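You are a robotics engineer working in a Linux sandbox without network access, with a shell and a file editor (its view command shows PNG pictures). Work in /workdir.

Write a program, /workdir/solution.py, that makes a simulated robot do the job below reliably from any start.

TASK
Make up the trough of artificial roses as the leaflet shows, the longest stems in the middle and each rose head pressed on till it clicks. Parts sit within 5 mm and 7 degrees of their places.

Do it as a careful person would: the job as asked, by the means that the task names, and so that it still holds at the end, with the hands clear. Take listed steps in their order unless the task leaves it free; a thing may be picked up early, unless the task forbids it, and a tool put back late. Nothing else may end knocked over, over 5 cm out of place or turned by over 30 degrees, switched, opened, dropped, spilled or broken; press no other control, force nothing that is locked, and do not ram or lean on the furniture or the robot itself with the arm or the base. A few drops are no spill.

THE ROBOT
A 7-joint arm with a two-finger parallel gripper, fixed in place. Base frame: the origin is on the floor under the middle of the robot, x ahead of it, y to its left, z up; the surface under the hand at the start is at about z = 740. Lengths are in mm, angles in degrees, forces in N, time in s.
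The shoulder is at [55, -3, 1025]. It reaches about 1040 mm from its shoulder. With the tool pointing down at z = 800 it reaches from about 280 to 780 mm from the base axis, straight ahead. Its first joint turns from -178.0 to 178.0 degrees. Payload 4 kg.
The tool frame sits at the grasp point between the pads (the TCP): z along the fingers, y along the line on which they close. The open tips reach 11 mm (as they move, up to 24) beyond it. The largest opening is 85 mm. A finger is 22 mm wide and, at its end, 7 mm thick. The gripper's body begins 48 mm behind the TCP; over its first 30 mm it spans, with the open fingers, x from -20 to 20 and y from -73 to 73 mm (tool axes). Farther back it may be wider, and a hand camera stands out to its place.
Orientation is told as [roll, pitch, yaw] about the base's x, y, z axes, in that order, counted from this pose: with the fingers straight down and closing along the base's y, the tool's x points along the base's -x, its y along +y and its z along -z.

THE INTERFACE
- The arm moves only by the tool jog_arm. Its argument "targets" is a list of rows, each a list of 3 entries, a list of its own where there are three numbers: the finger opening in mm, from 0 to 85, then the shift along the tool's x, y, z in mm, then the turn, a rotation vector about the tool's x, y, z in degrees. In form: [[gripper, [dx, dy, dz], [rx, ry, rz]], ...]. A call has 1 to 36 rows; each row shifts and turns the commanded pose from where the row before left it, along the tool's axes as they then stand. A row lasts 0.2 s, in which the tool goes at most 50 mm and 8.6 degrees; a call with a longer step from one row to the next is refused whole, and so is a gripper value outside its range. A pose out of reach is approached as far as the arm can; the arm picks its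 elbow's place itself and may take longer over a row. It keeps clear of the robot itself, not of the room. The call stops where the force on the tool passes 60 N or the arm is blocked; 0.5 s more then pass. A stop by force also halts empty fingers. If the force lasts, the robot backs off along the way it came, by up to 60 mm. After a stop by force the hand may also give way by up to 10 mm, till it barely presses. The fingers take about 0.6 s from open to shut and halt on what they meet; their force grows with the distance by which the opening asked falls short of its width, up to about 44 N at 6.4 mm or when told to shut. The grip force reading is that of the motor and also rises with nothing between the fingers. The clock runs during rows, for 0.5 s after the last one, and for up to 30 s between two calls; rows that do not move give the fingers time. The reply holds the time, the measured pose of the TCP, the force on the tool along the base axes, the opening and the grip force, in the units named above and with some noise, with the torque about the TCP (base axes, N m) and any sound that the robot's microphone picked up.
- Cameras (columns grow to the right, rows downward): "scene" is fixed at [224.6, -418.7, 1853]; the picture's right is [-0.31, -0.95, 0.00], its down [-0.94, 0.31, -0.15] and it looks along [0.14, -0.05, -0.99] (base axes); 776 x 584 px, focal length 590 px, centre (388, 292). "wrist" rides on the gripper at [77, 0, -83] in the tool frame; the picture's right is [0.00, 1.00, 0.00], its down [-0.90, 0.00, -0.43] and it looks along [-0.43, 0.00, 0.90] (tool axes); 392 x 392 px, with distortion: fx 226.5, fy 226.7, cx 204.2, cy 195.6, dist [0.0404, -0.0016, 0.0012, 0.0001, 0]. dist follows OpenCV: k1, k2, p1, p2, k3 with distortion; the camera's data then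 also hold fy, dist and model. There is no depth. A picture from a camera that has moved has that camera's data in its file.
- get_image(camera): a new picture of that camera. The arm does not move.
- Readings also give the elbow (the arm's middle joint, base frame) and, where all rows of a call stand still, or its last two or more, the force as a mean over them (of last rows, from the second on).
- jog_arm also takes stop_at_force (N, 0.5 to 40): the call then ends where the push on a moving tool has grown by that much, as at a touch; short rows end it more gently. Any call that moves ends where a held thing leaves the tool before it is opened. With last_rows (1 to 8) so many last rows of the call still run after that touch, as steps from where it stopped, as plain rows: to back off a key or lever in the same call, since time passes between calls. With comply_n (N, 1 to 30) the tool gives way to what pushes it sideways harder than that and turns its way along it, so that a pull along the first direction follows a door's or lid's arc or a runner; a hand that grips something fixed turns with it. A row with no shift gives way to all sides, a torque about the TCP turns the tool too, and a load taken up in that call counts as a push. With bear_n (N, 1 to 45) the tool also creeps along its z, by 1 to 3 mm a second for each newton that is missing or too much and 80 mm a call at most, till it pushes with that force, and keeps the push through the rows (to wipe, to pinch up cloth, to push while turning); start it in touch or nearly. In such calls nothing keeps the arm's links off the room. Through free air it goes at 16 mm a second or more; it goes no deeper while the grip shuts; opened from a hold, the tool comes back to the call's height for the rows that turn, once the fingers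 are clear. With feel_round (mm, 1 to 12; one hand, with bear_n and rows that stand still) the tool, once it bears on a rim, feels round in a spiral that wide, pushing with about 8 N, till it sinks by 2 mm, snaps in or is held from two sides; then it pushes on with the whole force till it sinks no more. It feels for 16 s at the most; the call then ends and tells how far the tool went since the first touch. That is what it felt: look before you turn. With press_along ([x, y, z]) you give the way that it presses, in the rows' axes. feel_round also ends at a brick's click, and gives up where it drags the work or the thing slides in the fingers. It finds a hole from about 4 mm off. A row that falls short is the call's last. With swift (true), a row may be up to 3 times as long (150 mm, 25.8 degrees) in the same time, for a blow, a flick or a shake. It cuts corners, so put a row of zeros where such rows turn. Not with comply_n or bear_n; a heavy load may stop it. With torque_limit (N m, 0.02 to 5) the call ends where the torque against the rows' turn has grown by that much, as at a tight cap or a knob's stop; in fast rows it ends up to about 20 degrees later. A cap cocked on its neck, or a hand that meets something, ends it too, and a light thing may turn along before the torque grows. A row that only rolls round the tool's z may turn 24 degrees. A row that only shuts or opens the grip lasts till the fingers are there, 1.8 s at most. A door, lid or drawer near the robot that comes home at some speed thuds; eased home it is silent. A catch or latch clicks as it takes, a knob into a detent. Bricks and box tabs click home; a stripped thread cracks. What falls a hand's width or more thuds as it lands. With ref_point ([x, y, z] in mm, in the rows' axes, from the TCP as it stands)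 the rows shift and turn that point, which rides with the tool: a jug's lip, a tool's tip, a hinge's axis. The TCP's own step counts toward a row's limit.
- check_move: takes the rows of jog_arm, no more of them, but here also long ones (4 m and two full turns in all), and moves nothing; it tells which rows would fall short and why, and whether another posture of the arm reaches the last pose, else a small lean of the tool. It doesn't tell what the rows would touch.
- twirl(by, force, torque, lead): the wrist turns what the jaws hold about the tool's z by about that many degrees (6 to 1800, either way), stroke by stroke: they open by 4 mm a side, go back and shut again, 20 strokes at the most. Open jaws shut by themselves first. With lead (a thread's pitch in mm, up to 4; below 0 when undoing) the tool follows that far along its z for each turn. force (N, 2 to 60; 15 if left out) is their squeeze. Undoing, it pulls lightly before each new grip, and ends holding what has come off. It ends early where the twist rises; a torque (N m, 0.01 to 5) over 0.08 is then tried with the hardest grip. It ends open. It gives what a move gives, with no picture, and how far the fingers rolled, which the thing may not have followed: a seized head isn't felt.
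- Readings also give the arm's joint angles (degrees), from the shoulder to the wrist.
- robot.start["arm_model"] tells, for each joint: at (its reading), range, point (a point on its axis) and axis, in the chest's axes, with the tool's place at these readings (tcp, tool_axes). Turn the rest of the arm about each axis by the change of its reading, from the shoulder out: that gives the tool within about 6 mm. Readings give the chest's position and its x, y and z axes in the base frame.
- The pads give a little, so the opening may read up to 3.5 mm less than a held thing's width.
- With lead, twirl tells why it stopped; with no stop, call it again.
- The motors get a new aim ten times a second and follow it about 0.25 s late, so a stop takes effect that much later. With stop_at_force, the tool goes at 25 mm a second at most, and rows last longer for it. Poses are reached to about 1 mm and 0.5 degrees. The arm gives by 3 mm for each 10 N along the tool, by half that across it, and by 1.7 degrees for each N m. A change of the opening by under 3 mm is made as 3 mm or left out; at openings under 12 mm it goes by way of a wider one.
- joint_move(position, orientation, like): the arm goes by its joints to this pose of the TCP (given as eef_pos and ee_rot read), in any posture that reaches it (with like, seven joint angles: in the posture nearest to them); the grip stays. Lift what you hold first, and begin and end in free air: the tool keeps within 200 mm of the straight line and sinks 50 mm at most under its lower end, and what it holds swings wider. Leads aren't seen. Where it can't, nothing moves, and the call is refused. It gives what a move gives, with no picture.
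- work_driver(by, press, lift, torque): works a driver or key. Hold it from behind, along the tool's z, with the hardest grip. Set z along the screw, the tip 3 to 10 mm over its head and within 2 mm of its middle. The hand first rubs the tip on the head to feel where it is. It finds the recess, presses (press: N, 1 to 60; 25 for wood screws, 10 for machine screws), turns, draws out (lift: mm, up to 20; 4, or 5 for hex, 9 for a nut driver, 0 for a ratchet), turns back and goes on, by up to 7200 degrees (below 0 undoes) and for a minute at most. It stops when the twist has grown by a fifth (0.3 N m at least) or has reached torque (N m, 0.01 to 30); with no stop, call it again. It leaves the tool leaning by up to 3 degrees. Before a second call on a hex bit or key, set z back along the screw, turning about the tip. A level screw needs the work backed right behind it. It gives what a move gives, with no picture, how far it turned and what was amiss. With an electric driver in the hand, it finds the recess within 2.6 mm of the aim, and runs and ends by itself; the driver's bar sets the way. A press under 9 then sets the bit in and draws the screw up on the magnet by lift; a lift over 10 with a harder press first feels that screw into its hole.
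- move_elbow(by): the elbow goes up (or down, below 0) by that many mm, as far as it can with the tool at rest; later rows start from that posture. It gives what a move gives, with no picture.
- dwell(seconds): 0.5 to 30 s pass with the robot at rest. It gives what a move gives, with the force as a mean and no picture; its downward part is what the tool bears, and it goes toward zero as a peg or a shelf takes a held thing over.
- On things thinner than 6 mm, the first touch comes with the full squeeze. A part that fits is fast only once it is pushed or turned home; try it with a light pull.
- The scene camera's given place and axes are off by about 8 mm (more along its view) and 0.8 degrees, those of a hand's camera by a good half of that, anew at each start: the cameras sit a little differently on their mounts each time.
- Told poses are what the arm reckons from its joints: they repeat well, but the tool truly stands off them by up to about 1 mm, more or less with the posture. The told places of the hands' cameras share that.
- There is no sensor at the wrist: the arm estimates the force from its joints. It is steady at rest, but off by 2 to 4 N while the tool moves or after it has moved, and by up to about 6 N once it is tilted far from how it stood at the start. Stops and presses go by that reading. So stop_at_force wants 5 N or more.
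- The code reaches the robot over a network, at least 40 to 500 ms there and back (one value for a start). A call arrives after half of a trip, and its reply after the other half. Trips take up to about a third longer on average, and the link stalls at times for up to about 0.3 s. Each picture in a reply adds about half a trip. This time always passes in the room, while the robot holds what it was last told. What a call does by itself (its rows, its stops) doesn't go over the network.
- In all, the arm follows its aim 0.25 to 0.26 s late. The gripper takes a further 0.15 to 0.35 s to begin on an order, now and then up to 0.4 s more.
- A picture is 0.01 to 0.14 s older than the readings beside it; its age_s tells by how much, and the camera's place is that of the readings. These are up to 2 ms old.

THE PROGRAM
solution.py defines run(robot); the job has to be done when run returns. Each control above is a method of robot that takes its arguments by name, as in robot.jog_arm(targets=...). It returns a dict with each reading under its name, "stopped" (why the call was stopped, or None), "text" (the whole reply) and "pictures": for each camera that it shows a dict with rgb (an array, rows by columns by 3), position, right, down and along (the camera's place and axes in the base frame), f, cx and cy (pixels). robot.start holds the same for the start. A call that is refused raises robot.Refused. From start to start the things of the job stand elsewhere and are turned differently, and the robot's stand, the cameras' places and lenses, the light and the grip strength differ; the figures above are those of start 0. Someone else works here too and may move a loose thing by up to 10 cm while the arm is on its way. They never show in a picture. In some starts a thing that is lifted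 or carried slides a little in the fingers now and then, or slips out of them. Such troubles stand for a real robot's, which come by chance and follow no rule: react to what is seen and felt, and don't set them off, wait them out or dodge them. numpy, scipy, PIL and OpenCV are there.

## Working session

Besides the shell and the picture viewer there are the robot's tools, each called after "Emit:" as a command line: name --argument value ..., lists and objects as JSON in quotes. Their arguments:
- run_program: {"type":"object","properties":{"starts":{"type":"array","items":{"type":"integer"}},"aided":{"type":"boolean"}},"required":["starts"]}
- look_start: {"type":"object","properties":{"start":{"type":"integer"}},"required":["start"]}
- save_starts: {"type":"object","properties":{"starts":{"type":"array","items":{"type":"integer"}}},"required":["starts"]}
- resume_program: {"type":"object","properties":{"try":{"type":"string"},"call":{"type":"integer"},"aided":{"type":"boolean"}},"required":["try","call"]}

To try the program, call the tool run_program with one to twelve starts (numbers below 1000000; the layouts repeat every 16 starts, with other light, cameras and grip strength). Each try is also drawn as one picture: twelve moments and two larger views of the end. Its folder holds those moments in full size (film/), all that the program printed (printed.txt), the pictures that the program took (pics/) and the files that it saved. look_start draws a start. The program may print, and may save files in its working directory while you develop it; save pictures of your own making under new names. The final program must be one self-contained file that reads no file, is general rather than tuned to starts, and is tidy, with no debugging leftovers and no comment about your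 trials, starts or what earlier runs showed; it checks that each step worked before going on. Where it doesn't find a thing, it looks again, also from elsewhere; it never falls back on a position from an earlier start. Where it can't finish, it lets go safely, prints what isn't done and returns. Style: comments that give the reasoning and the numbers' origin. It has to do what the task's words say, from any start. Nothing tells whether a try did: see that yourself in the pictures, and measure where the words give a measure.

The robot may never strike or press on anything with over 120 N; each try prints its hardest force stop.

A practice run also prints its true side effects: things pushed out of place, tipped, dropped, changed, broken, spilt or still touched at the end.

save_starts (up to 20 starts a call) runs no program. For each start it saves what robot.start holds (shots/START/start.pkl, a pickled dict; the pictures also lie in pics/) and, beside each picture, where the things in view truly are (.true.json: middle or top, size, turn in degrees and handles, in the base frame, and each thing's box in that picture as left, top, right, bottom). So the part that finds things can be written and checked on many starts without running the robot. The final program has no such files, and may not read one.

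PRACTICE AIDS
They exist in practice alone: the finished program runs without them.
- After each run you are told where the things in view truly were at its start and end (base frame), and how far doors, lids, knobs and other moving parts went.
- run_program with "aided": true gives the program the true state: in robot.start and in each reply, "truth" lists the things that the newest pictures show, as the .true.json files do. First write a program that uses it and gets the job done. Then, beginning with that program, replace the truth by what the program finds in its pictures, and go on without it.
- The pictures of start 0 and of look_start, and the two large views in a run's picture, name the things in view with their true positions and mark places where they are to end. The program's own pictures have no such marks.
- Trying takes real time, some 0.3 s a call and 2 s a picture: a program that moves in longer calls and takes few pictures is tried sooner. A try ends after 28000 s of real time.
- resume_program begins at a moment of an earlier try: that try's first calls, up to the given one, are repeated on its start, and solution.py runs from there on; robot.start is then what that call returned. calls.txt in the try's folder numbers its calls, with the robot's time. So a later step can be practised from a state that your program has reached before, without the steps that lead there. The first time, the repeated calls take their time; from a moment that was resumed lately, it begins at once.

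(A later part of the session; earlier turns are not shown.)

Emit:
run_program --starts '[100,101,102,103,104,105,106,107,108,109,110,111]' --aided true

```text
start 100: the program ran to its end; ended at 1177 s after 687 calls; force stops 0; side effects: none; picture: runs/030_start100/film.png
truly, at the start (base frame, mm): moss block middle [368.0, -354.0, 774.0], turned -44.0 degrees; moss block middle [640.0, -504.0, 770.0], turned 101.0 degrees; short stem middle [565.0, -77.0, 815.0], turned -135.0 degrees; medium stem middle [621.0, -131.0, 831.0], turned -135.0 degrees; long stem middle [752.0, -266.0, 758.0], turned -116.0 degrees; long stem middle [568.0, -184.0, 846.0], turned -135.0 degrees; medium stem middle [707.0, -220.0, 767.0], turned -14.0 degrees; short stem middle [491.0, -143.0, 764.0], turned 22.0 degrees; yellow rose head middle [255.0, -495.0, 787.0], turned -135.0 degrees; pink rose head middle [258.0, -605.0, 787.0], turned -135.0 degrees; white rose head middle [198.0, -438.0, 787.0], turned -135.0 degrees; white rose head middle [202.0, -548.0, 787.0], turned -135.0 degrees; pink rose head middle [145.0, -491.0, 787.0], turned -135.0 degrees; yellow rose head middle [311.0, -552.0, 787.0], turned -135.0 degrees; flower trough middle [486.0, -415.0, 772.0], turned -135.0 degrees; flower kit board middle [449.0, -378.0, 758.0], turned -135.0 degrees
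truly, at the end (base frame, mm): moss block middle [540.0, -360.0, 782.0], turned -135.0 degrees; moss block middle [431.0, -471.0, 782.0], turned 45.0 degrees; short stem middle [580.0, -322.0, 835.0], turned -58.0 degrees; medium stem middle [537.0, -357.0, 850.0], turned 50.0 degrees; long stem middle [470.0, -432.0, 865.0], turned -53.0 degrees; long stem middle [500.0, -394.0, 865.0], turned 52.0 degrees; medium stem middle [434.0, -470.0, 850.0], turned -66.0 degrees; short stem middle [395.0, -503.0, 835.0], turned -20.0 degrees; yellow rose head middle [577.0, -324.0, 910.0], turned -120.0 degrees; pink rose head middle [431.0, -471.0, 940.0], turned -105.0 degrees; white rose head middle [467.0, -433.0, 970.0], turned -90.0 degrees; white rose head middle [503.0, -396.0, 970.0], turned -90.0 degrees; pink rose head middle [540.0, -360.0, 940.0], turned -90.0 degrees; yellow rose head middle [393.0, -504.0, 910.0], turned -135.0 degrees; flower trough middle [485.0, -415.0, 772.0], turned -135.0 degrees; flower kit board middle [449.0, -378.0, 758.0], turned -135.0 degrees
Setback: the moss block is not where it was.
The trough is made up.
pics 175 calls 687 cpu 80 wall 1518 clock 1172.4

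start 101: the program ran to its end; ended at 1726 s after 848 calls; force stops 0; side effects: none; picture: runs/030_start101/film.png
truly, at the start (base frame, mm): moss block middle [286.0, -416.0, 774.0], turned -146.0 degrees; moss block middle [377.0, -653.0, 774.0], turned -135.0 degrees; short stem middle [546.0, -131.0, 751.0], turned -42.0 degrees; medium stem middle [445.0, -111.0, 758.0], turned 160.0 degrees; long stem middle [519.0, -349.0, 845.0], turned -135.0 degrees; long stem middle [463.0, -292.0, 846.0], turned -135.0 degrees; medium stem middle [594.0, -336.0, 767.0], turned -117.0 degrees; short stem middle [372.0, -279.0, 765.0], turned -104.0 degrees; yellow rose head middle [148.0, -601.0, 787.0], turned -135.0 degrees; pink rose head middle [152.0, -711.0, 787.0], turned -135.0 degrees; white rose head middle [92.0, -544.0, 787.0], turned -135.0 degrees; white rose head middle [95.0, -654.0, 787.0], turned -135.0 degrees; pink rose head middle [39.0, -598.0, 787.0], turned -135.0 degrees; yellow rose head middle [205.0, -658.0, 787.0], turned -135.0 degrees; flower kit board middle [343.0, -484.0, 758.0], turned -135.0 degrees; flower trough middle [380.0, -521.0, 772.0], turned -135.0 degrees
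truly, at the end (base frame, mm): moss block middle [435.0, -466.0, 782.0], turned 44.0 degrees; moss block middle [326.0, -576.0, 782.0], turned -135.0 degrees; short stem middle [472.0, -433.0, 835.0], turned -164.0 degrees; medium stem middle [430.0, -465.0, 850.0], turned 80.0 degrees; long stem middle [357.0, -539.0, 865.0], turned 48.0 degrees; long stem middle [397.0, -506.0, 865.0], turned 168.0 degrees; medium stem middle [328.0, -574.0, 851.0], turned -64.0 degrees; short stem middle [292.0, -610.0, 836.0], turned -65.0 degrees; yellow rose head middle [471.0, -430.0, 910.0], turned -135.0 degrees; pink rose head middle [434.0, -465.0, 940.0], turned -61.0 degrees; white rose head middle [358.0, -544.0, 970.0], turned -91.0 degrees; white rose head middle [397.0, -502.0, 970.0], turned -105.0 degrees; pink rose head middle [322.0, -575.0, 940.0], turned -135.0 degrees; yellow rose head middle [287.0, -611.0, 910.0], turned -135.0 degrees; flower trough middle [380.0, -521.0, 772.0], turned -135.0 degrees; flower kit board middle [343.0, -484.0, 758.0], turned -135.0 degrees
truly, parts that move: pedal bin lid turns from 0 (shut) to 94 (open) degrees: -0 at the start, -0 to -0 on the way, -0 at the end
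Setback: the pink rose head stands 9.4 mm out of plumb.
The trough is made up.
pics 211 calls 848 cpu 110 wall 2060 clock 1718.0

start 102: the program ran to its end; ended at 1110 s after 712 calls; force stops 0; side effects: none; picture: runs/030_start102/film.png
truly, at the start (base frame, mm): moss block middle [546.0, -483.0, 774.0], turned -135.0 degrees; moss block middle [412.0, -617.0, 774.0], turned -135.0 degrees; short stem middle [494.0, -148.0, 815.0], turned -135.0 degrees; medium stem middle [550.0, -202.0, 831.0], turned -135.0 degrees; long stem middle [554.0, -314.0, 845.0], turned -135.0 degrees; long stem middle [497.0, -255.0, 846.0], turned -135.0 degrees; medium stem middle [698.0, -358.0, 760.0], turned -114.0 degrees; short stem middle [441.0, -201.0, 815.0], turned -135.0 degrees; yellow rose head middle [184.0, -566.0, 787.0], turned -135.0 degrees; pink rose head middle [187.0, -675.0, 787.0], turned -135.0 degrees; white rose head middle [127.0, -509.0, 787.0], turned -135.0 degrees; white rose head middle [131.0, -619.0, 787.0], turned -135.0 degrees; pink rose head middle [74.0, -562.0, 787.0], turned -135.0 degrees; yellow rose head middle [240.0, -622.0, 787.0], turned -135.0 degrees; flower kit board middle [378.0, -449.0, 758.0], turned -135.0 degrees; flower trough middle [415.0, -486.0, 772.0], turned -135.0 degrees
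truly, at the end (base frame, mm): moss block middle [469.0, -432.0, 782.0], turned -135.0 degrees; moss block middle [360.0, -541.0, 782.0], turned -135.0 degrees; short stem middle [321.0, -574.0, 835.0], turned 33.0 degrees; medium stem middle [469.0, -436.0, 850.0], turned 168.0 degrees; long stem middle [394.0, -502.0, 865.0], turned 49.0 degrees; long stem middle [431.0, -472.0, 865.0], turned 168.0 degrees; medium stem middle [356.0, -542.0, 850.0], turned 106.0 degrees; short stem middle [504.0, -392.0, 835.0], turned 30.0 degrees; yellow rose head middle [323.0, -577.0, 910.0], turned -90.0 degrees; pink rose head middle [469.0, -432.0, 940.0], turned -75.0 degrees; white rose head middle [432.0, -468.0, 970.0], turned -91.0 degrees; white rose head middle [397.0, -505.0, 970.0], turned -89.0 degrees; pink rose head middle [359.0, -541.0, 940.0], turned -120.0 degrees; yellow rose head middle [506.0, -396.0, 910.0], turned -135.0 degrees; flower trough middle [415.0, -486.0, 772.0], turned -135.0 degrees; flower kit board middle [378.0, -449.0, 758.0], turned -135.0 degrees
Setback: the moss block is not where it was.
The trough is made up.
pics 183 calls 712 cpu 63 wall 1419 clock 1106.8

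start 103: the program ran to its end; ended at 1114 s after 568 calls; force stops 0; side effects: none; picture: runs/030_start103/film.png
truly, at the start (base frame, mm): moss block middle [244.0, -385.0, 774.0], turned -114.0 degrees; moss block middle [377.0, -582.0, 774.0], turned -135.0 degrees; short stem middle [459.0, -113.0, 815.0], turned -135.0 degrees; medium stem middle [515.0, -167.0, 831.0], turned -135.0 degrees; long stem middle [519.0, -279.0, 845.0], turned -135.0 degrees; long stem middle [462.0, -219.0, 846.0], turned -135.0 degrees; medium stem middle [571.0, -223.0, 831.0], turned -135.0 degrees; short stem middle [406.0, -166.0, 815.0], turned -135.0 degrees; yellow rose head middle [148.0, -530.0, 787.0], turned -135.0 degrees; pink rose head middle [152.0, -640.0, 787.0], turned -135.0 degrees; white rose head middle [92.0, -474.0, 787.0], turned -135.0 degrees; white rose head middle [95.0, -583.0, 787.0], turned -135.0 degrees; pink rose head middle [39.0, -527.0, 787.0], turned -135.0 degrees; yellow rose head middle [205.0, -587.0, 787.0], turned -135.0 degrees; flower kit board middle [343.0, -414.0, 758.0], turned -135.0 degrees; flower trough middle [380.0, -451.0, 772.0], turned -135.0 degrees
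truly, at the end (base frame, mm): moss block middle [435.0, -397.0, 782.0], turned -135.0 degrees; moss block middle [326.0, -506.0, 782.0], turned -135.0 degrees; short stem middle [468.0, -360.0, 835.0], turned 76.0 degrees; medium stem middle [439.0, -397.0, 850.0], turned -86.0 degrees; long stem middle [361.0, -466.0, 865.0], turned 34.0 degrees; long stem middle [396.0, -435.0, 866.0], turned 153.0 degrees; medium stem middle [324.0, -509.0, 850.0], turned 151.0 degrees; short stem middle [294.0, -542.0, 835.0], turned -89.0 degrees; yellow rose head middle [290.0, -542.0, 910.0], turned -90.0 degrees; pink rose head middle [326.0, -505.0, 940.0], turned -105.0 degrees; white rose head middle [363.0, -469.0, 970.0], turned 90.0 degrees; white rose head middle [397.0, -429.0, 970.0], turned -105.0 degrees; pink rose head middle [435.0, -397.0, 940.0], turned -105.0 degrees; yellow rose head middle [471.0, -361.0, 910.0], turned -105.0 degrees; flower trough middle [380.0, -451.0, 772.0], turned -135.0 degrees; flower kit board middle [343.0, -414.0, 758.0], turned -135.0 degrees
The trough is made up.
pics 140 calls 568 cpu 52 wall 1284 clock 1107.2

start 104: the program ran to its end; ended at 1360 s after 752 calls; force stops 0; side effects: none; picture: runs/030_start104/film.png
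truly, at the start (base frame, mm): moss block middle [409.0, -344.0, 774.0], turned -150.0 degrees; moss block middle [447.0, -582.0, 774.0], turned -135.0 degrees; short stem middle [530.0, -113.0, 815.0], turned -135.0 degrees; medium stem middle [585.0, -167.0, 831.0], turned -135.0 degrees; long stem middle [717.0, -339.0, 764.0], turned 69.0 degrees; long stem middle [532.0, -219.0, 846.0], turned -135.0 degrees; medium stem middle [693.0, -235.0, 767.0], turned -20.0 degrees; short stem middle [477.0, -166.0, 815.0], turned -135.0 degrees; yellow rose head middle [219.0, -530.0, 787.0], turned -135.0 degrees; pink rose head middle [223.0, -640.0, 787.0], turned -135.0 degrees; white rose head middle [163.0, -474.0, 787.0], turned -135.0 degrees; white rose head middle [166.0, -583.0, 787.0], turned -135.0 degrees; pink rose head middle [109.0, -527.0, 787.0], turned -135.0 degrees; yellow rose head middle [276.0, -587.0, 787.0], turned -135.0 degrees; flower kit board middle [414.0, -414.0, 758.0], turned -135.0 degrees; flower trough middle [450.0, -451.0, 772.0], turned -135.0 degrees
truly, at the end (base frame, mm): moss block middle [503.0, -395.0, 782.0], turned 46.0 degrees; moss block middle [394.0, -504.0, 782.0], turned -135.0 degrees; short stem middle [538.0, -354.0, 835.0], turned 27.0 degrees; medium stem middle [508.0, -394.0, 850.0], turned -75.0 degrees; long stem middle [427.0, -467.0, 865.0], turned 86.0 degrees; long stem middle [471.0, -431.0, 865.0], turned -73.0 degrees; medium stem middle [396.0, -501.0, 850.0], turned -32.0 degrees; short stem middle [355.0, -537.0, 835.0], turned 28.0 degrees; yellow rose head middle [539.0, -358.0, 910.0], turned -120.0 degrees; pink rose head middle [394.0, -504.0, 940.0], turned -90.0 degrees; white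 rose head middle [430.0, -467.0, 970.0], turned -90.0 degrees; white rose head middle [467.0, -432.0, 970.0], turned -91.0 degrees; pink rose head middle [504.0, -395.0, 940.0], turned -105.0 degrees; yellow rose head middle [357.0, -541.0, 910.0], turned -135.0 degrees; flower trough middle [449.0, -450.0, 772.0], turned -135.0 degrees
Setback: the long stem does not show in its place.
The trough is made up.
pics 196 calls 752 cpu 85 wall 1702 clock 1352.5

start 105: the program ran to its end; ended at 745 s after 439 calls; force stops 0; side effects: none; picture: runs/030_start105/film.png
truly, at the start (base frame, mm): moss block middle [262.0, -520.0, 774.0], turned -143.0 degrees; moss block middle [501.0, -605.0, 772.0], turned -8.0 degrees; short stem middle [495.0, -140.0, 756.0], turned 45.0 degrees; medium stem middle [515.0, -237.0, 831.0], turned -135.0 degrees; long stem middle [519.0, -349.0, 845.0], turned -135.0 degrees; long stem middle [462.0, -290.0, 846.0], turned -135.0 degrees; medium stem middle [571.0, -294.0, 831.0], turned -135.0 degrees; short stem middle [406.0, -236.0, 815.0], turned -135.0 degrees; yellow rose head middle [148.0, -601.0, 787.0], turned -135.0 degrees; pink rose head middle [152.0, -711.0, 787.0], turned -135.0 degrees; white rose head middle [92.0, -544.0, 787.0], turned -135.0 degrees; white rose head middle [95.0, -654.0, 787.0], turned -135.0 degrees; pink rose head middle [39.0, -598.0, 787.0], turned -135.0 degrees; yellow rose head middle [205.0, -658.0, 787.0], turned -135.0 degrees; flower kit board middle [343.0, -484.0, 758.0], turned -135.0 degrees
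truly, at the end (base frame, mm): moss block middle [262.0, -520.0, 774.0], turned -143.0 degrees; moss block middle [501.0, -605.0, 772.0], turned -8.0 degrees; short stem middle [495.0, -140.0, 756.0], turned 45.0 degrees; medium stem middle [515.0, -237.0, 831.0], turned -135.0 degrees; long stem middle [519.0, -349.0, 845.0], turned -135.0 degrees; long stem middle [462.0, -290.0, 846.0], turned -135.0 degrees; medium stem middle [571.0, -294.0, 831.0], turned -135.0 degrees; short stem middle [406.0, -236.0, 815.0], turned -135.0 degrees; yellow rose head middle [148.0, -601.0, 787.0], turned -135.0 degrees; pink rose head middle [152.0, -711.0, 787.0], turned -135.0 degrees; white rose head middle [92.0, -544.0, 787.0], turned -135.0 degrees; white rose head middle [95.0, -654.0, 787.0], turned -135.0 degrees; pink rose head middle [39.0, -598.0, 787.0], turned -135.0 degrees; yellow rose head middle [205.0, -658.0, 787.0], turned -135.0 degrees; flower trough middle [380.0, -521.0, 772.0], turned -135.0 degrees; flower kit board middle [343.0, -484.0, 758.0], turned -135.0 degrees
Setback: the pictures lack: short stem, long stem, medium stem, short stem.
Setback: the pictures lack: short stem, medium stem, long stem, medium stem, short stem.
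Setback: the pictures lack: long stem, short stem.
Setback: the pictures lack: medium stem, long stem, long stem, medium stem, short stem.
Setback: a move ended early: stopped in row 6: the arm was blocked (hand on something outside); the commanded pose is now the measured one.
Setback: the pictures lack: short stem, long stem, medium stem, short stem.
Not done: moss block, moss block, short stem, short stem, medium stem, medium stem, long stem, long stem, yellow rose head, yellow rose head, pink rose head, pink rose head, white rose head, white rose head, the check of rose 1, the check of rose 2, the check of rose 3, the check of rose 4, the check of rose 5, the check of rose 6.
pics 148 calls 439 cpu 204 wall 916 clock 741.1

start 106: the program ran to its end; ended at 301 s after 171 calls; force stops 1, the hardest at 60 N; side effects: none; picture: runs/030_start106/film.png
truly, at the start (base frame, mm): moss block middle [432.0, -5.0, 774.0], turned -96.0 degrees; moss block middle [628.0, -195.0, 774.0], turned -90.0 degrees; short stem middle [354.0, 195.0, 815.0], turned -90.0 degrees; medium stem middle [432.0, 196.0, 831.0], turned -90.0 degrees; long stem middle [633.0, 169.0, 764.0], turned 111.0 degrees; long stem middle [431.0, 122.0, 846.0], turned -90.0 degrees; medium stem middle [512.0, 196.0, 831.0], turned -90.0 degrees; short stem middle [354.0, 120.0, 815.0], turned -90.0 degrees; yellow rose head middle [430.0, -320.0, 787.0], turned -90.0 degrees; pink rose head middle [510.0, -395.0, 787.0], turned -90.0 degrees; white rose head middle [350.0, -320.0, 787.0], turned -90.0 degrees; white rose head middle [430.0, -395.0, 787.0], turned -90.0 degrees; pink rose head middle [350.0, -395.0, 787.0], turned -90.0 degrees; yellow rose head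 middle [510.0, -320.0, 787.0], turned -90.0 degrees; flower trough middle [537.0, -100.0, 772.0], turned -90.0 degrees; flower kit board middle [485.0, -100.0, 758.0], turned -90.0 degrees
truly, at the end (base frame, mm): moss block middle [432.0, -5.0, 774.0], turned -96.0 degrees; moss block middle [628.0, -195.0, 774.0], turned -90.0 degrees; short stem middle [354.0, 195.0, 815.0], turned -90.0 degrees; medium stem middle [432.0, 196.0, 831.0], turned -90.0 degrees; long stem middle [633.0, 169.0, 764.0], turned 111.0 degrees; long stem middle [431.0, 122.0, 846.0], turned -90.0 degrees; medium stem middle [512.0, 196.0, 831.0], turned -90.0 degrees; short stem middle [354.0, 120.0, 815.0], turned -90.0 degrees; yellow rose head middle [430.0, -320.0, 787.0], turned -90.0 degrees; pink rose head middle [510.0, -395.0, 787.0], turned -90.0 degrees; white rose head middle [350.0, -320.0, 787.0], turned -90.0 degrees; white rose head middle [430.0, -395.0, 787.0], turned -90.0 degrees; pink rose head middle [350.0, -395.0, 787.0], turned -90.0 degrees; yellow rose head middle [510.0, -320.0, 787.0], turned -90.0 degrees
Setback: the pictures lack: pink rose head, white rose head, pink rose head.
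Setback: a move ended early: fell short.
Setback: a move ended early: fell short.
Setback: a move ended early: fell short.
Setback: a move ended early: fell short.
Setback: a move ended early: fell short.
Not done: moss block, moss block, short stem, short stem, medium stem, medium stem, long stem, long stem, yellow rose head, yellow rose head, pink rose head, pink rose head, white rose head, white rose head, the check of rose 1, the check of rose 2, the check of rose 3, the check of rose 4, the check of rose 5, the check of rose 6.
pics 45 calls 171 cpu 35 wall 341 clock 276.6

start 107: the program ran to its end; ended at 846 s after 539 calls; force stops 0; side effects: none; picture: runs/030_start107/film.png
truly, at the start (base frame, mm): moss block middle [370.0, -204.0, 774.0], turned -62.0 degrees; moss block middle [539.0, -431.0, 770.0], turned -127.0 degrees; short stem middle [459.0, -42.0, 815.0], turned -135.0 degrees; medium stem middle [515.0, -96.0, 831.0], turned -135.0 degrees; long stem middle [519.0, -208.0, 845.0], turned -135.0 degrees; long stem middle [462.0, -149.0, 846.0], turned -135.0 degrees; medium stem middle [571.0, -152.0, 831.0], turned -135.0 degrees; short stem middle [406.0, -95.0, 815.0], turned -135.0 degrees; yellow rose head middle [148.0, -460.0, 787.0], turned -135.0 degrees; pink rose head middle [152.0, -569.0, 787.0], turned -135.0 degrees; white rose head middle [92.0, -403.0, 787.0], turned -135.0 degrees; white rose head middle [95.0, -513.0, 787.0], turned -135.0 degrees; pink rose head middle [39.0, -456.0, 787.0], turned -135.0 degrees; yellow rose head middle [205.0, -516.0, 787.0], turned -135.0 degrees; flower kit board middle [343.0, -343.0, 758.0], turned -135.0 degrees; flower trough middle [380.0, -380.0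, 772.0], turned -135.0 degrees
truly, at the end (base frame, mm): moss block middle [325.0, -435.0, 782.0], turned -135.0 degrees; short stem middle [285.0, -471.0, 835.0], turned 77.0 degrees; medium stem middle [323.0, -432.0, 850.0], turned 33.0 degrees; yellow rose head middle [289.0, -471.0, 910.0], turned -91.0 degrees; yellow rose head middle [472.0, -289.0, 910.0], turned -120.0 degrees; flower trough middle [380.0, -380.0, 772.0], turned -135.0 degrees
The trough is made up.
pics 142 calls 539 cpu 42 wall 1067 clock 841.3

start 108: the program ran to its end; ended at 1352 s after 768 calls; force stops 0; side effects: none; picture: runs/030_start108/film.png
truly, at the start (base frame, mm): moss block middle [566.0, -464.0, 770.0], turned -131.0 degrees; moss block middle [377.0, -582.0, 774.0], turned -135.0 degrees; short stem middle [459.0, -112.0, 815.0], turned -135.0 degrees; medium stem middle [515.0, -167.0, 831.0], turned -135.0 degrees; long stem middle [665.0, -261.0, 758.0], turned -91.0 degrees; long stem middle [549.0, -237.0, 783.0], turned 103.0 degrees; medium stem middle [637.0, -170.0, 754.0], turned -85.0 degrees; short stem middle [379.0, -217.0, 765.0], turned 73.0 degrees; yellow rose head middle [148.0, -530.0, 787.0], turned -135.0 degrees; pink rose head middle [152.0, -640.0, 787.0], turned -135.0 degrees; white rose head middle [92.0, -474.0, 787.0], turned -135.0 degrees; white rose head middle [95.0, -583.0, 787.0], turned -135.0 degrees; pink rose head middle [39.0, -527.0, 787.0], turned -135.0 degrees; yellow rose head middle [205.0, -587.0, 787.0], turned -135.0 degrees; flower kit board middle [343.0, -414.0, 758.0], turned -135.0 degrees; flower trough middle [380.0, -451.0, 772.0], turned -135.0 degrees
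truly, at the end (base frame, mm): moss block middle [324.0, -505.0, 782.0], turned -134.0 degrees; moss block middle [434.0, -396.0, 782.0], turned -135.0 degrees; short stem middle [468.0, -356.0, 835.0], turned 30.0 degrees; medium stem middle [438.0, -396.0, 850.0], turned -91.0 degrees; long stem middle [400.0, -431.0, 865.0], turned -50.0 degrees; long stem middle [357.0, -468.0, 866.0], turned 73.0 degrees; medium stem middle [324.0, -510.0, 850.0], turned -172.0 degrees; short stem middle [285.0, -539.0, 835.0], turned 43.0 degrees; yellow rose head middle [470.0, -359.0, 910.0], turned -104.0 degrees; pink rose head middle [323.0, -506.0, 940.0], turned -104.0 degrees; white rose head middle [361.0, -469.0, 970.0], turned -90.0 degrees; white rose head middle [398.0, -433.0, 970.0], turned -105.0 degrees; pink rose head middle [434.0, -396.0, 940.0], turned -105.0 degrees; yellow rose head middle [288.0, -542.0, 910.0], turned -119.0 degrees; flower trough middle [379.0, -450.0, 772.0], turned -135.0 degrees; flower kit board middle [343.0, -414.0, 758.0], turned -135.0 degrees
Setback: the moss block is not where it was.
The trough is made up.
pics 189 calls 768 cpu 163 wall 1721 clock 1348.0

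start 109: the program ran to its end; ended at 1165 s after 683 calls; force stops 0; side effects: none; picture: runs/030_start109/film.png
truly, at the start (base frame, mm): moss block middle [368.0, -241.0, 774.0], turned 54.0 degrees; moss block middle [602.0, -536.0, 765.0], turned -154.0 degrees; short stem middle [530.0, -42.0, 815.0], turned -135.0 degrees; medium stem middle [585.0, -96.0, 831.0], turned -135.0 degrees; long stem middle [720.0, -228.0, 764.0], turned 104.0 degrees; long stem middle [532.0, -149.0, 846.0], turned -135.0 degrees; medium stem middle [691.0, -161.0, 767.0], turned -140.0 degrees; short stem middle [477.0, -95.0, 815.0], turned -135.0 degrees; yellow rose head middle [219.0, -460.0, 787.0], turned -135.0 degrees; pink rose head middle [223.0, -569.0, 787.0], turned -135.0 degrees; white rose head middle [163.0, -403.0, 787.0], turned -135.0 degrees; white rose head middle [166.0, -513.0, 787.0], turned -135.0 degrees; pink rose head middle [110.0, -456.0, 787.0], turned -135.0 degrees; yellow rose head middle [276.0, -516.0, 787.0], turned -135.0 degrees; flower kit board middle [414.0, -343.0, 758.0], turned -135.0 degrees; flower trough middle [450.0, -380.0, 772.0], turned -135.0 degrees
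truly, at the end (base frame, mm): moss block middle [504.0, -325.0, 782.0], turned 45.0 degrees; moss block middle [395.0, -436.0, 782.0], turned 45.0 degrees; short stem middle [358.0, -469.0, 836.0], turned 25.0 degrees; medium stem middle [502.0, -329.0, 850.0], turned 155.0 degrees; long stem middle [427.0, -398.0, 865.0], turned 79.0 degrees; long stem middle [466.0, -365.0, 865.0], turned 155.0 degrees; medium stem middle [391.0, -432.0, 850.0], turned 59.0 degrees; short stem middle [538.0, -285.0, 835.0], turned 33.0 degrees; yellow rose head middle [361.0, -474.0, 910.0], turned -30.0 degrees; pink rose head middle [504.0, -325.0, 940.0], turned -90.0 degrees; white rose head middle [431.0, -399.0, 970.0], turned -90.0 degrees; white rose head middle [467.0, -361.0, 970.0], turned -90.0 degrees; pink rose head middle [394.0, -433.0, 940.0], turned -120.0 degrees; yellow rose head middle [541.0, -288.0, 910.0], turned -135.0 degrees; flower trough middle [450.0, -379.0, 772.0], turned -135.0 degrees; flower kit board middle [414.0, -343.0, 758.0], turned -135.0 degrees
Setback: the yellow rose head stands 5.6 mm out of plumb.
The trough is made up.
pics 175 calls 683 cpu 81 wall 1506 clock 1158.8

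start 110: the program ran to its end; ended at 1085 s after 634 calls; force stops 0; side effects: none; picture: runs/030_start110/film.png
truly, at the start (base frame, mm): moss block middle [360.0, -336.0, 774.0], turned 153.0 degrees; moss block middle [625.0, -512.0, 770.0], turned 173.0 degrees; short stem middle [530.0, -113.0, 815.0], turned -135.0 degrees; medium stem middle [585.0, -167.0, 831.0], turned -135.0 degrees; long stem middle [593.0, -280.0, 845.0], turned -79.0 degrees; long stem middle [538.0, -276.0, 759.0], turned -139.0 degrees; medium stem middle [642.0, -223.0, 831.0], turned -135.0 degrees; short stem middle [477.0, -166.0, 815.0], turned -135.0 degrees; yellow rose head middle [219.0, -530.0, 787.0], turned -135.0 degrees; pink rose head middle [223.0, -640.0, 787.0], turned -135.0 degrees; white rose head middle [163.0, -474.0, 787.0], turned -135.0 degrees; white rose head middle [166.0, -583.0, 787.0], turned -135.0 degrees; pink rose head middle [109.0, -527.0, 787.0], turned -135.0 degrees; yellow rose head middle [276.0, -587.0, 787.0], turned -135.0 degrees
truly, at the end (base frame, mm): moss block middle [505.0, -396.0, 782.0], turned 45.0 degrees; moss block middle [396.0, -506.0, 782.0], turned 45.0 degrees; short stem middle [539.0, -356.0, 835.0], turned 31.0 degrees; medium stem middle [399.0, -504.0, 850.0], turned -71.0 degrees; long stem middle [466.0, -430.0, 865.0], turned 51.0 degrees; long stem middle [436.0, -467.0, 865.0], turned -50.0 degrees; medium stem middle [504.0, -399.0, 850.0], turned 166.0 degrees; short stem middle [358.0, -546.0, 835.0], turned 154.0 degrees; yellow rose head middle [360.0, -542.0, 910.0], turned -30.0 degrees; pink rose head middle [395.0, -505.0, 940.0], turned -90.0 degrees; white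 rose head middle [433.0, -469.0, 970.0], turned -90.0 degrees; white rose head middle [469.0, -432.0, 970.0], turned -90.0 degrees; pink rose head middle [505.0, -396.0, 940.0], turned -90.0 degrees; yellow rose head middle [541.0, -359.0, 910.0], turned -135.0 degrees; flower trough middle [450.0, -450.0, 772.0], turned -135.0 degrees; flower kit board middle [414.0, -414.0, 758.0], turned -135.0 degrees
The trough is made up.
pics 152 calls 634 cpu 90 wall 1321 clock 1078.1

start 111: the program ran to its end; ended at 880 s after 572 calls; force stops 0; side effects: none; picture: runs/030_start111/film.png
truly, at the start (base frame, mm): moss block middle [375.0, -320.0, 774.0], turned 8.0 degrees; moss block middle [620.0, -484.0, 772.0], turned -40.0 degrees; short stem middle [565.0, -77.0, 815.0], turned -135.0 degrees; medium stem middle [621.0, -131.0, 831.0], turned -135.0 degrees; long stem middle [625.0, -243.0, 845.0], turned -135.0 degrees; long stem middle [568.0, -184.0, 846.0], turned -135.0 degrees; medium stem middle [677.0, -188.0, 831.0], turned -135.0 degrees; short stem middle [512.0, -130.0, 815.0], turned -135.0 degrees; yellow rose head middle [254.0, -495.0, 787.0], turned -135.0 degrees; pink rose head middle [258.0, -605.0, 787.0], turned -135.0 degrees; white rose head middle [198.0, -438.0, 787.0], turned -135.0 degrees; white rose head middle [201.0, -548.0, 787.0], turned -135.0 degrees; pink rose head middle [145.0, -491.0, 787.0], turned -135.0 degrees; yellow rose head middle [311.0, -552.0, 787.0], turned -135.0 degrees; flower trough middle [486.0, -415.0, 772.0], turned -135.0 degrees; flower kit board middle [449.0, -378.0, 758.0], turned -135.0 degrees
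truly, at the end (base frame, mm): moss block middle [539.0, -360.0, 782.0], turned -135.0 degrees; moss block middle [431.0, -469.0, 782.0], turned -135.0 degrees; short stem middle [392.0, -509.0, 835.0], turned 147.0 degrees; medium stem middle [537.0, -357.0, 850.0], turned 32.0 degrees; long stem middle [507.0, -398.0, 865.0], turned -94.0 degrees; long stem middle [467.0, -437.0, 865.0], turned 168.0 degrees; medium stem middle [428.0, -471.0, 851.0], turned 146.0 degrees; short stem middle [574.0, -320.0, 835.0], turned 31.0 degrees; yellow rose head middle [576.0, -323.0, 910.0], turned 1.0 degrees; pink rose head middle [539.0, -360.0, 940.0], turned -90.0 degrees; white rose head middle [468.0, -434.0, 970.0], turned -90.0 degrees; white rose head middle [503.0, -398.0, 970.0], turned -90.0 degrees; pink rose head middle [430.0, -466.0, 940.0], turned -135.0 degrees; yellow rose head middle [394.0, -505.0, 910.0], turned -75.0 degrees; flower trough middle [485.0, -415.0, 772.0], turned -135.0 degrees; flower kit board middle [449.0, -378.0, 758.0], turned -135.0 degrees
The trough is made up.
pics 141 calls 572 cpu 37 wall 1186 clock 875.0
```

```bash
cd /workdir; cut -c1-220 runs/030_start106/notes.txt | head -70
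```

```text
[74|p27] measure 0 [24, 25, 26, 27] white rose head err[-0.2  0.7 -1.3] t0.0/0 q0.67 moved 16.0
[91|p31] measure FAILED 1 [28, 29, 30, 31] white rose head err[-265.3  348.3  -26.3] t0.0/0
[101|p33] measure FAILED 2 [28, 29, 30, 31, 32, 33] white rose head err[-265.3  348.3  -26.3] t0.0/0
[106|p34] jog_arm stopped in row 7: the force on the tool passed its limit at 60 N (the readings are from after the stop); the commanded pose is now the measured one [-0. -1.  2.] [73.0, 335.0, 869.6] 85.1 []
[132|p39] measure FAILED 3 [36, 37, 38, 39] white rose head!!pink rose head err[ 287.4 -194.8  -26.3] t0.0/0
[136|p41] measure FAILED 4 [36, 37, 38, 39, 40, 41] white rose head!!pink rose head err[ 287.4 -194.8  -26.3] t0.0/0
[140|p43] measure FAILED 5 [36, 37, 38, 39, 40, 41, 42, 43] white rose head!!pink rose head err[ 287.4 -194.8  -26.3] t0.0/0
[153|p44] survey table 738.7 missing ['pink rose head', 'white rose head', 'pink rose head'] 
    trough err[-1.   0.4 -1.3] t0.0/0 
    moss block err[-0.8  0.5 -1.3] t0.0/0 
    moss block err[-2.   0.6 -0.1] t2.7/0 
    long stem err[-1.3  0.5 -3.7] t101.9/101 
    long stem err[-3.9 -0.6 -1.8] t1.9/2 
    medium stem err[-4.8  0.5 -1.8] t2.1/2 
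    medium stem err[-4.8  0.7 -1.8] t1.9/2 
    short stem err[-4.9  0.6 -0.8] t0.3/0 
    short stem err[-5.   0.5 -0.7] t0.6/0 
    yellow rose head err[-0.3  0.4 -1.3] t0.0/0 
    yellow rose head err[-0.   4.8 -1.3] t0.0/0 
    white rose head err[-0.2  0.7 -1.3] t0.0/0
[153|p44] PRINT Setback: the pictures lack: pink rose head, white rose head, pink rose head.
[156|p44] survey table 738.7 missing ['pink rose head', 'white rose head', 'pink rose head'] 
    trough err[-1.   0.4 -1.3] t0.0/0 
    moss block err[-0.8  0.5 -1.3] t0.0/0 
    moss block err[-2.   0.6 -0.1] t2.7/0 
    long stem err[-1.3  0.5 -3.7] t101.9/101 
    long stem err[-3.9 -0.6 -1.8] t1.9/2 
    medium stem err[-4.8  0.5 -1.8] t2.1/2 
    medium stem err[-4.8  0.7 -1.8] t1.9/2 
    short stem err[-4.9  0.6 -0.8] t0.3/0 
    short stem err[-5.   0.5 -0.7] t0.6/0 
    yellow rose head err[-0.3  0.4 -1.3] t0.0/0 
    yellow rose head err[-0.   4.8 -1.3] t0.0/0 
    white rose head err[-0.2  0.7 -1.3] t0.0/0
[156|p44] PRINT Setback: a move ended early: fell short.
[159|p44] survey table 738.7 missing ['pink rose head', 'white rose head', 'pink rose head'] 
    trough err[-1.   0.4 -1.3] t0.0/0 
    moss block err[-0.8  0.5 -1.3] t0.0/0 
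    moss block err[-2.   0.6 -0.1] t2.7/0 
    long stem err[-1.3  0.5 -3.7] t101.9/101 
    long stem err[-3.9 -0.6 -1.8] t1.9/2 
    medium stem err[-4.8  0.5 -1.8] t2.1/2 
    medium stem err[-4.8  0.7 -1.8] t1.9/2 
    short stem err[-4.9  0.6 -0.8] t0.3/0 
    short stem err[-5.   0.5 -0.7] t0.6/0 
    yellow rose head err[-0.3  0.4 -1.3] t0.0/0 
    yellow rose head err[-0.   4.8 -1.3] t0.0/0 
    white rose head err[-0.2  0.7 -1.3] t0.0/0
[159|p44] PRINT Setback: a move ended early: fell short.
[162|p44] survey table 738.7 missing ['pink rose head', 'white rose head', 'pink rose head'] 
    trough err[-1.   0.4 -1.3] t0.0/0 
    moss block err[-0.8  0.5 -1.3] t0.0/0 
    moss block err[-2.   0.6 -0.1] t2.7/0 
    long stem err[-1.3  0.5 -3.7] t101.9/101 
    long stem err[-3.9 -0.6 -1.8] t1.9/2 
    medium stem err[-4.8  0.5 -1.8] t2.1/2 
    medium stem err[-4.8  0.7 -1.8] t1.9/2 
    short stem err[-4.9  0.6 -0.8] t0.3/0 
    short stem err[-5.   0.5 -0.7] t0.6/0 
    yellow rose head err[-0.3  0.4 -1.3] t0.0/0 
    yellow rose head err[-0.   4.8 -1.3] t0.0/0 
    white rose head err[-0.2  0.7 -1.3] t0.0/0
[162|p44] PRINT Setback: a move ended early: fell short.
[165|p44] survey table 738.7 missing ['pink rose head', 'white rose head', 'pink rose head'] 
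    trough err[-1.   0.4 -1.3] t0.0/0 
    moss block err[-0.8  0.5 -1.3] t0.0/0 
    moss block err[-2.   0.6 -0.1] t2.7/0 
    long stem err[-1.3  0.5 -3.7] t101.9/101 
    long stem err[-3.9 -0.6 -1.8] t1.9/2 
    medium stem err[-4.8  0.5 -1.8] t2.1/2 
```

```bash
cd /workdir; cut -c1-200 runs/030_start105/notes.txt | grep -v "rose head err" | head -70
```

```text
[79|p28] survey table 740.5 missing ['short stem', 'long stem', 'medium stem', 'short stem'] 
    trough err[ 2.4 -0.1  0.5] t0.0/0 
    moss block err[ 2.2 -0.3 -1.8] t0.0/0 
    moss block err[ 5.  -1.3 -1.4] t0.0/5 
    long stem err[-3.6  0.9  1. ] t0.4/0 
    medium stem err[-2.5  0.5 -0. ] t2.6/2 
[79|p28] PRINT Setback: the pictures lack: short stem, long stem, medium stem, short stem.
[104|p38] measure 1 [29, 30, 31, 32, 33, 34, 35, 36, 37, 38] trough [ 381.9 -521.7  772.6] t0.0 q0.87 moved 0.7
[151|p51] survey table 740.5 missing ['short stem', 'medium stem', 'long stem', 'medium stem', 'short stem'] 
    trough err[ 1.9 -0.7  0.6] t0.0/0 
    moss block err[ 2.9 -0.9 -0.4] t4.4/5 
    moss block err[ 1.7 -0.7 -0.1] t0.0/0 
    long stem err[-3.6  1.   0.8] t0.5/0 
[151|p51] PRINT Setback: the pictures lack: short stem, medium stem, long stem, medium stem, short stem.
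[177|p61] measure 3 [52, 53, 54, 55, 56, 57, 58, 59, 60, 61] trough [ 382.  -521.3  772.1] t0.0 q0.92 moved 0.6
[229|p77] survey table 740.5 missing ['long stem', 'short stem'] 
    trough err[ 2.  -0.3  0.1] t0.0/0 
    moss block err[ 3.3 -1.2 -2.3] t4.5/5 
    moss block err[ 2.1 -0.4 -1.6] t0.0/0 
    long stem err[-2.9  1.   1. ] t0.3/0 
    medium stem err[-2.1  1.2  0.1] t2.0/2 
    medium stem err[-2.3  1.3 -0. ] t1.6/2 
    short stem err[ 0.1 -0.2 -4.2] t81.4/81 
[229|p77] PRINT Setback: the pictures lack: long stem, short stem.
[257|p87] measure 5 [78, 79, 80, 81, 82, 83, 84, 85, 86, 87] trough [ 382.1 -521.9  772.1] t0.0 q0.95 moved 0.6
[313|p106] survey table 740.5 missing ['medium stem', 'long stem', 'long stem', 'medium stem', 'short stem'] 
    trough err[ 2.1 -0.9  0.1] t0.0/0 
    moss block err[ 3.9 -1.8 -1.6] t4.2/5 
    moss block err[ 2.  -1.  -0.8] t0.0/0 
    short stem err[ 0.4  0.  -3.6] t80.8/81 
[313|p106] PRINT Setback: the pictures lack: medium stem, long stem, long stem, medium stem, short stem.
[339|p116] measure 7 [107, 108, 109, 110, 111, 112, 113, 114, 115, 116] trough [ 382.2 -521.9  772.5] t0.0 q0.94 moved 0.4
[359|p121] jog_arm stopped in row 6: the arm was blocked (hand on something outside); the commanded pose is now the measured one [-6. -4.  0.] [593.3, 193.0, 1193.5] 84.8 []
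[360|p121] survey table 740.5 missing ['short stem', 'medium stem', 'long stem', 'medium stem', 'short stem', 'yellow rose head', 'pink rose head', 'white rose head', 'white rose head', 'pink rose hea
    trough err[ 2.2 -0.9  0.5] t0.0/0 
    moss block err[ 3.9 -1.7 -0.3] t4.2/5 
    moss block err[ 1.7 -1.4  2.3] t0.0/0 
    long stem err[-3.4  0.8  1. ] t1.9/0
[360|p121] PRINT Setback: a move ended early: stopped in row 6: the arm was blocked (hand on something outside); the commanded pose is now the measured one.
[388|p131] measure 9 [122, 123, 124, 125, 126, 127, 128, 129, 130, 131] trough [ 382.2 -521.7  772.5] t0.0 q0.96 moved 0.2
[437|p147] survey table 740.5 missing ['short stem', 'long stem', 'medium stem', 'short stem'] 
    trough err[ 2.2 -0.7  0.5] t0.0/0 
    moss block err[ 4.8 -1.3  2.8] t0.0/5 
    moss block err[ 2.4 -0.8  0.5] t0.0/0 
    medium stem err[-2.4  1.1 -0.1] t2.1/2 
    long stem err[-3.3  1.   0.9] t0.4/0 
[437|p147] PRINT Setback: the pictures lack: short stem, long stem, medium stem, short stem.
[439|p147] PRINT Not done: moss block, moss block, short stem, short stem, medium stem, medium stem, long stem, long stem, yellow rose head, yellow rose head, pink rose head, pink rose head, white ros
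```

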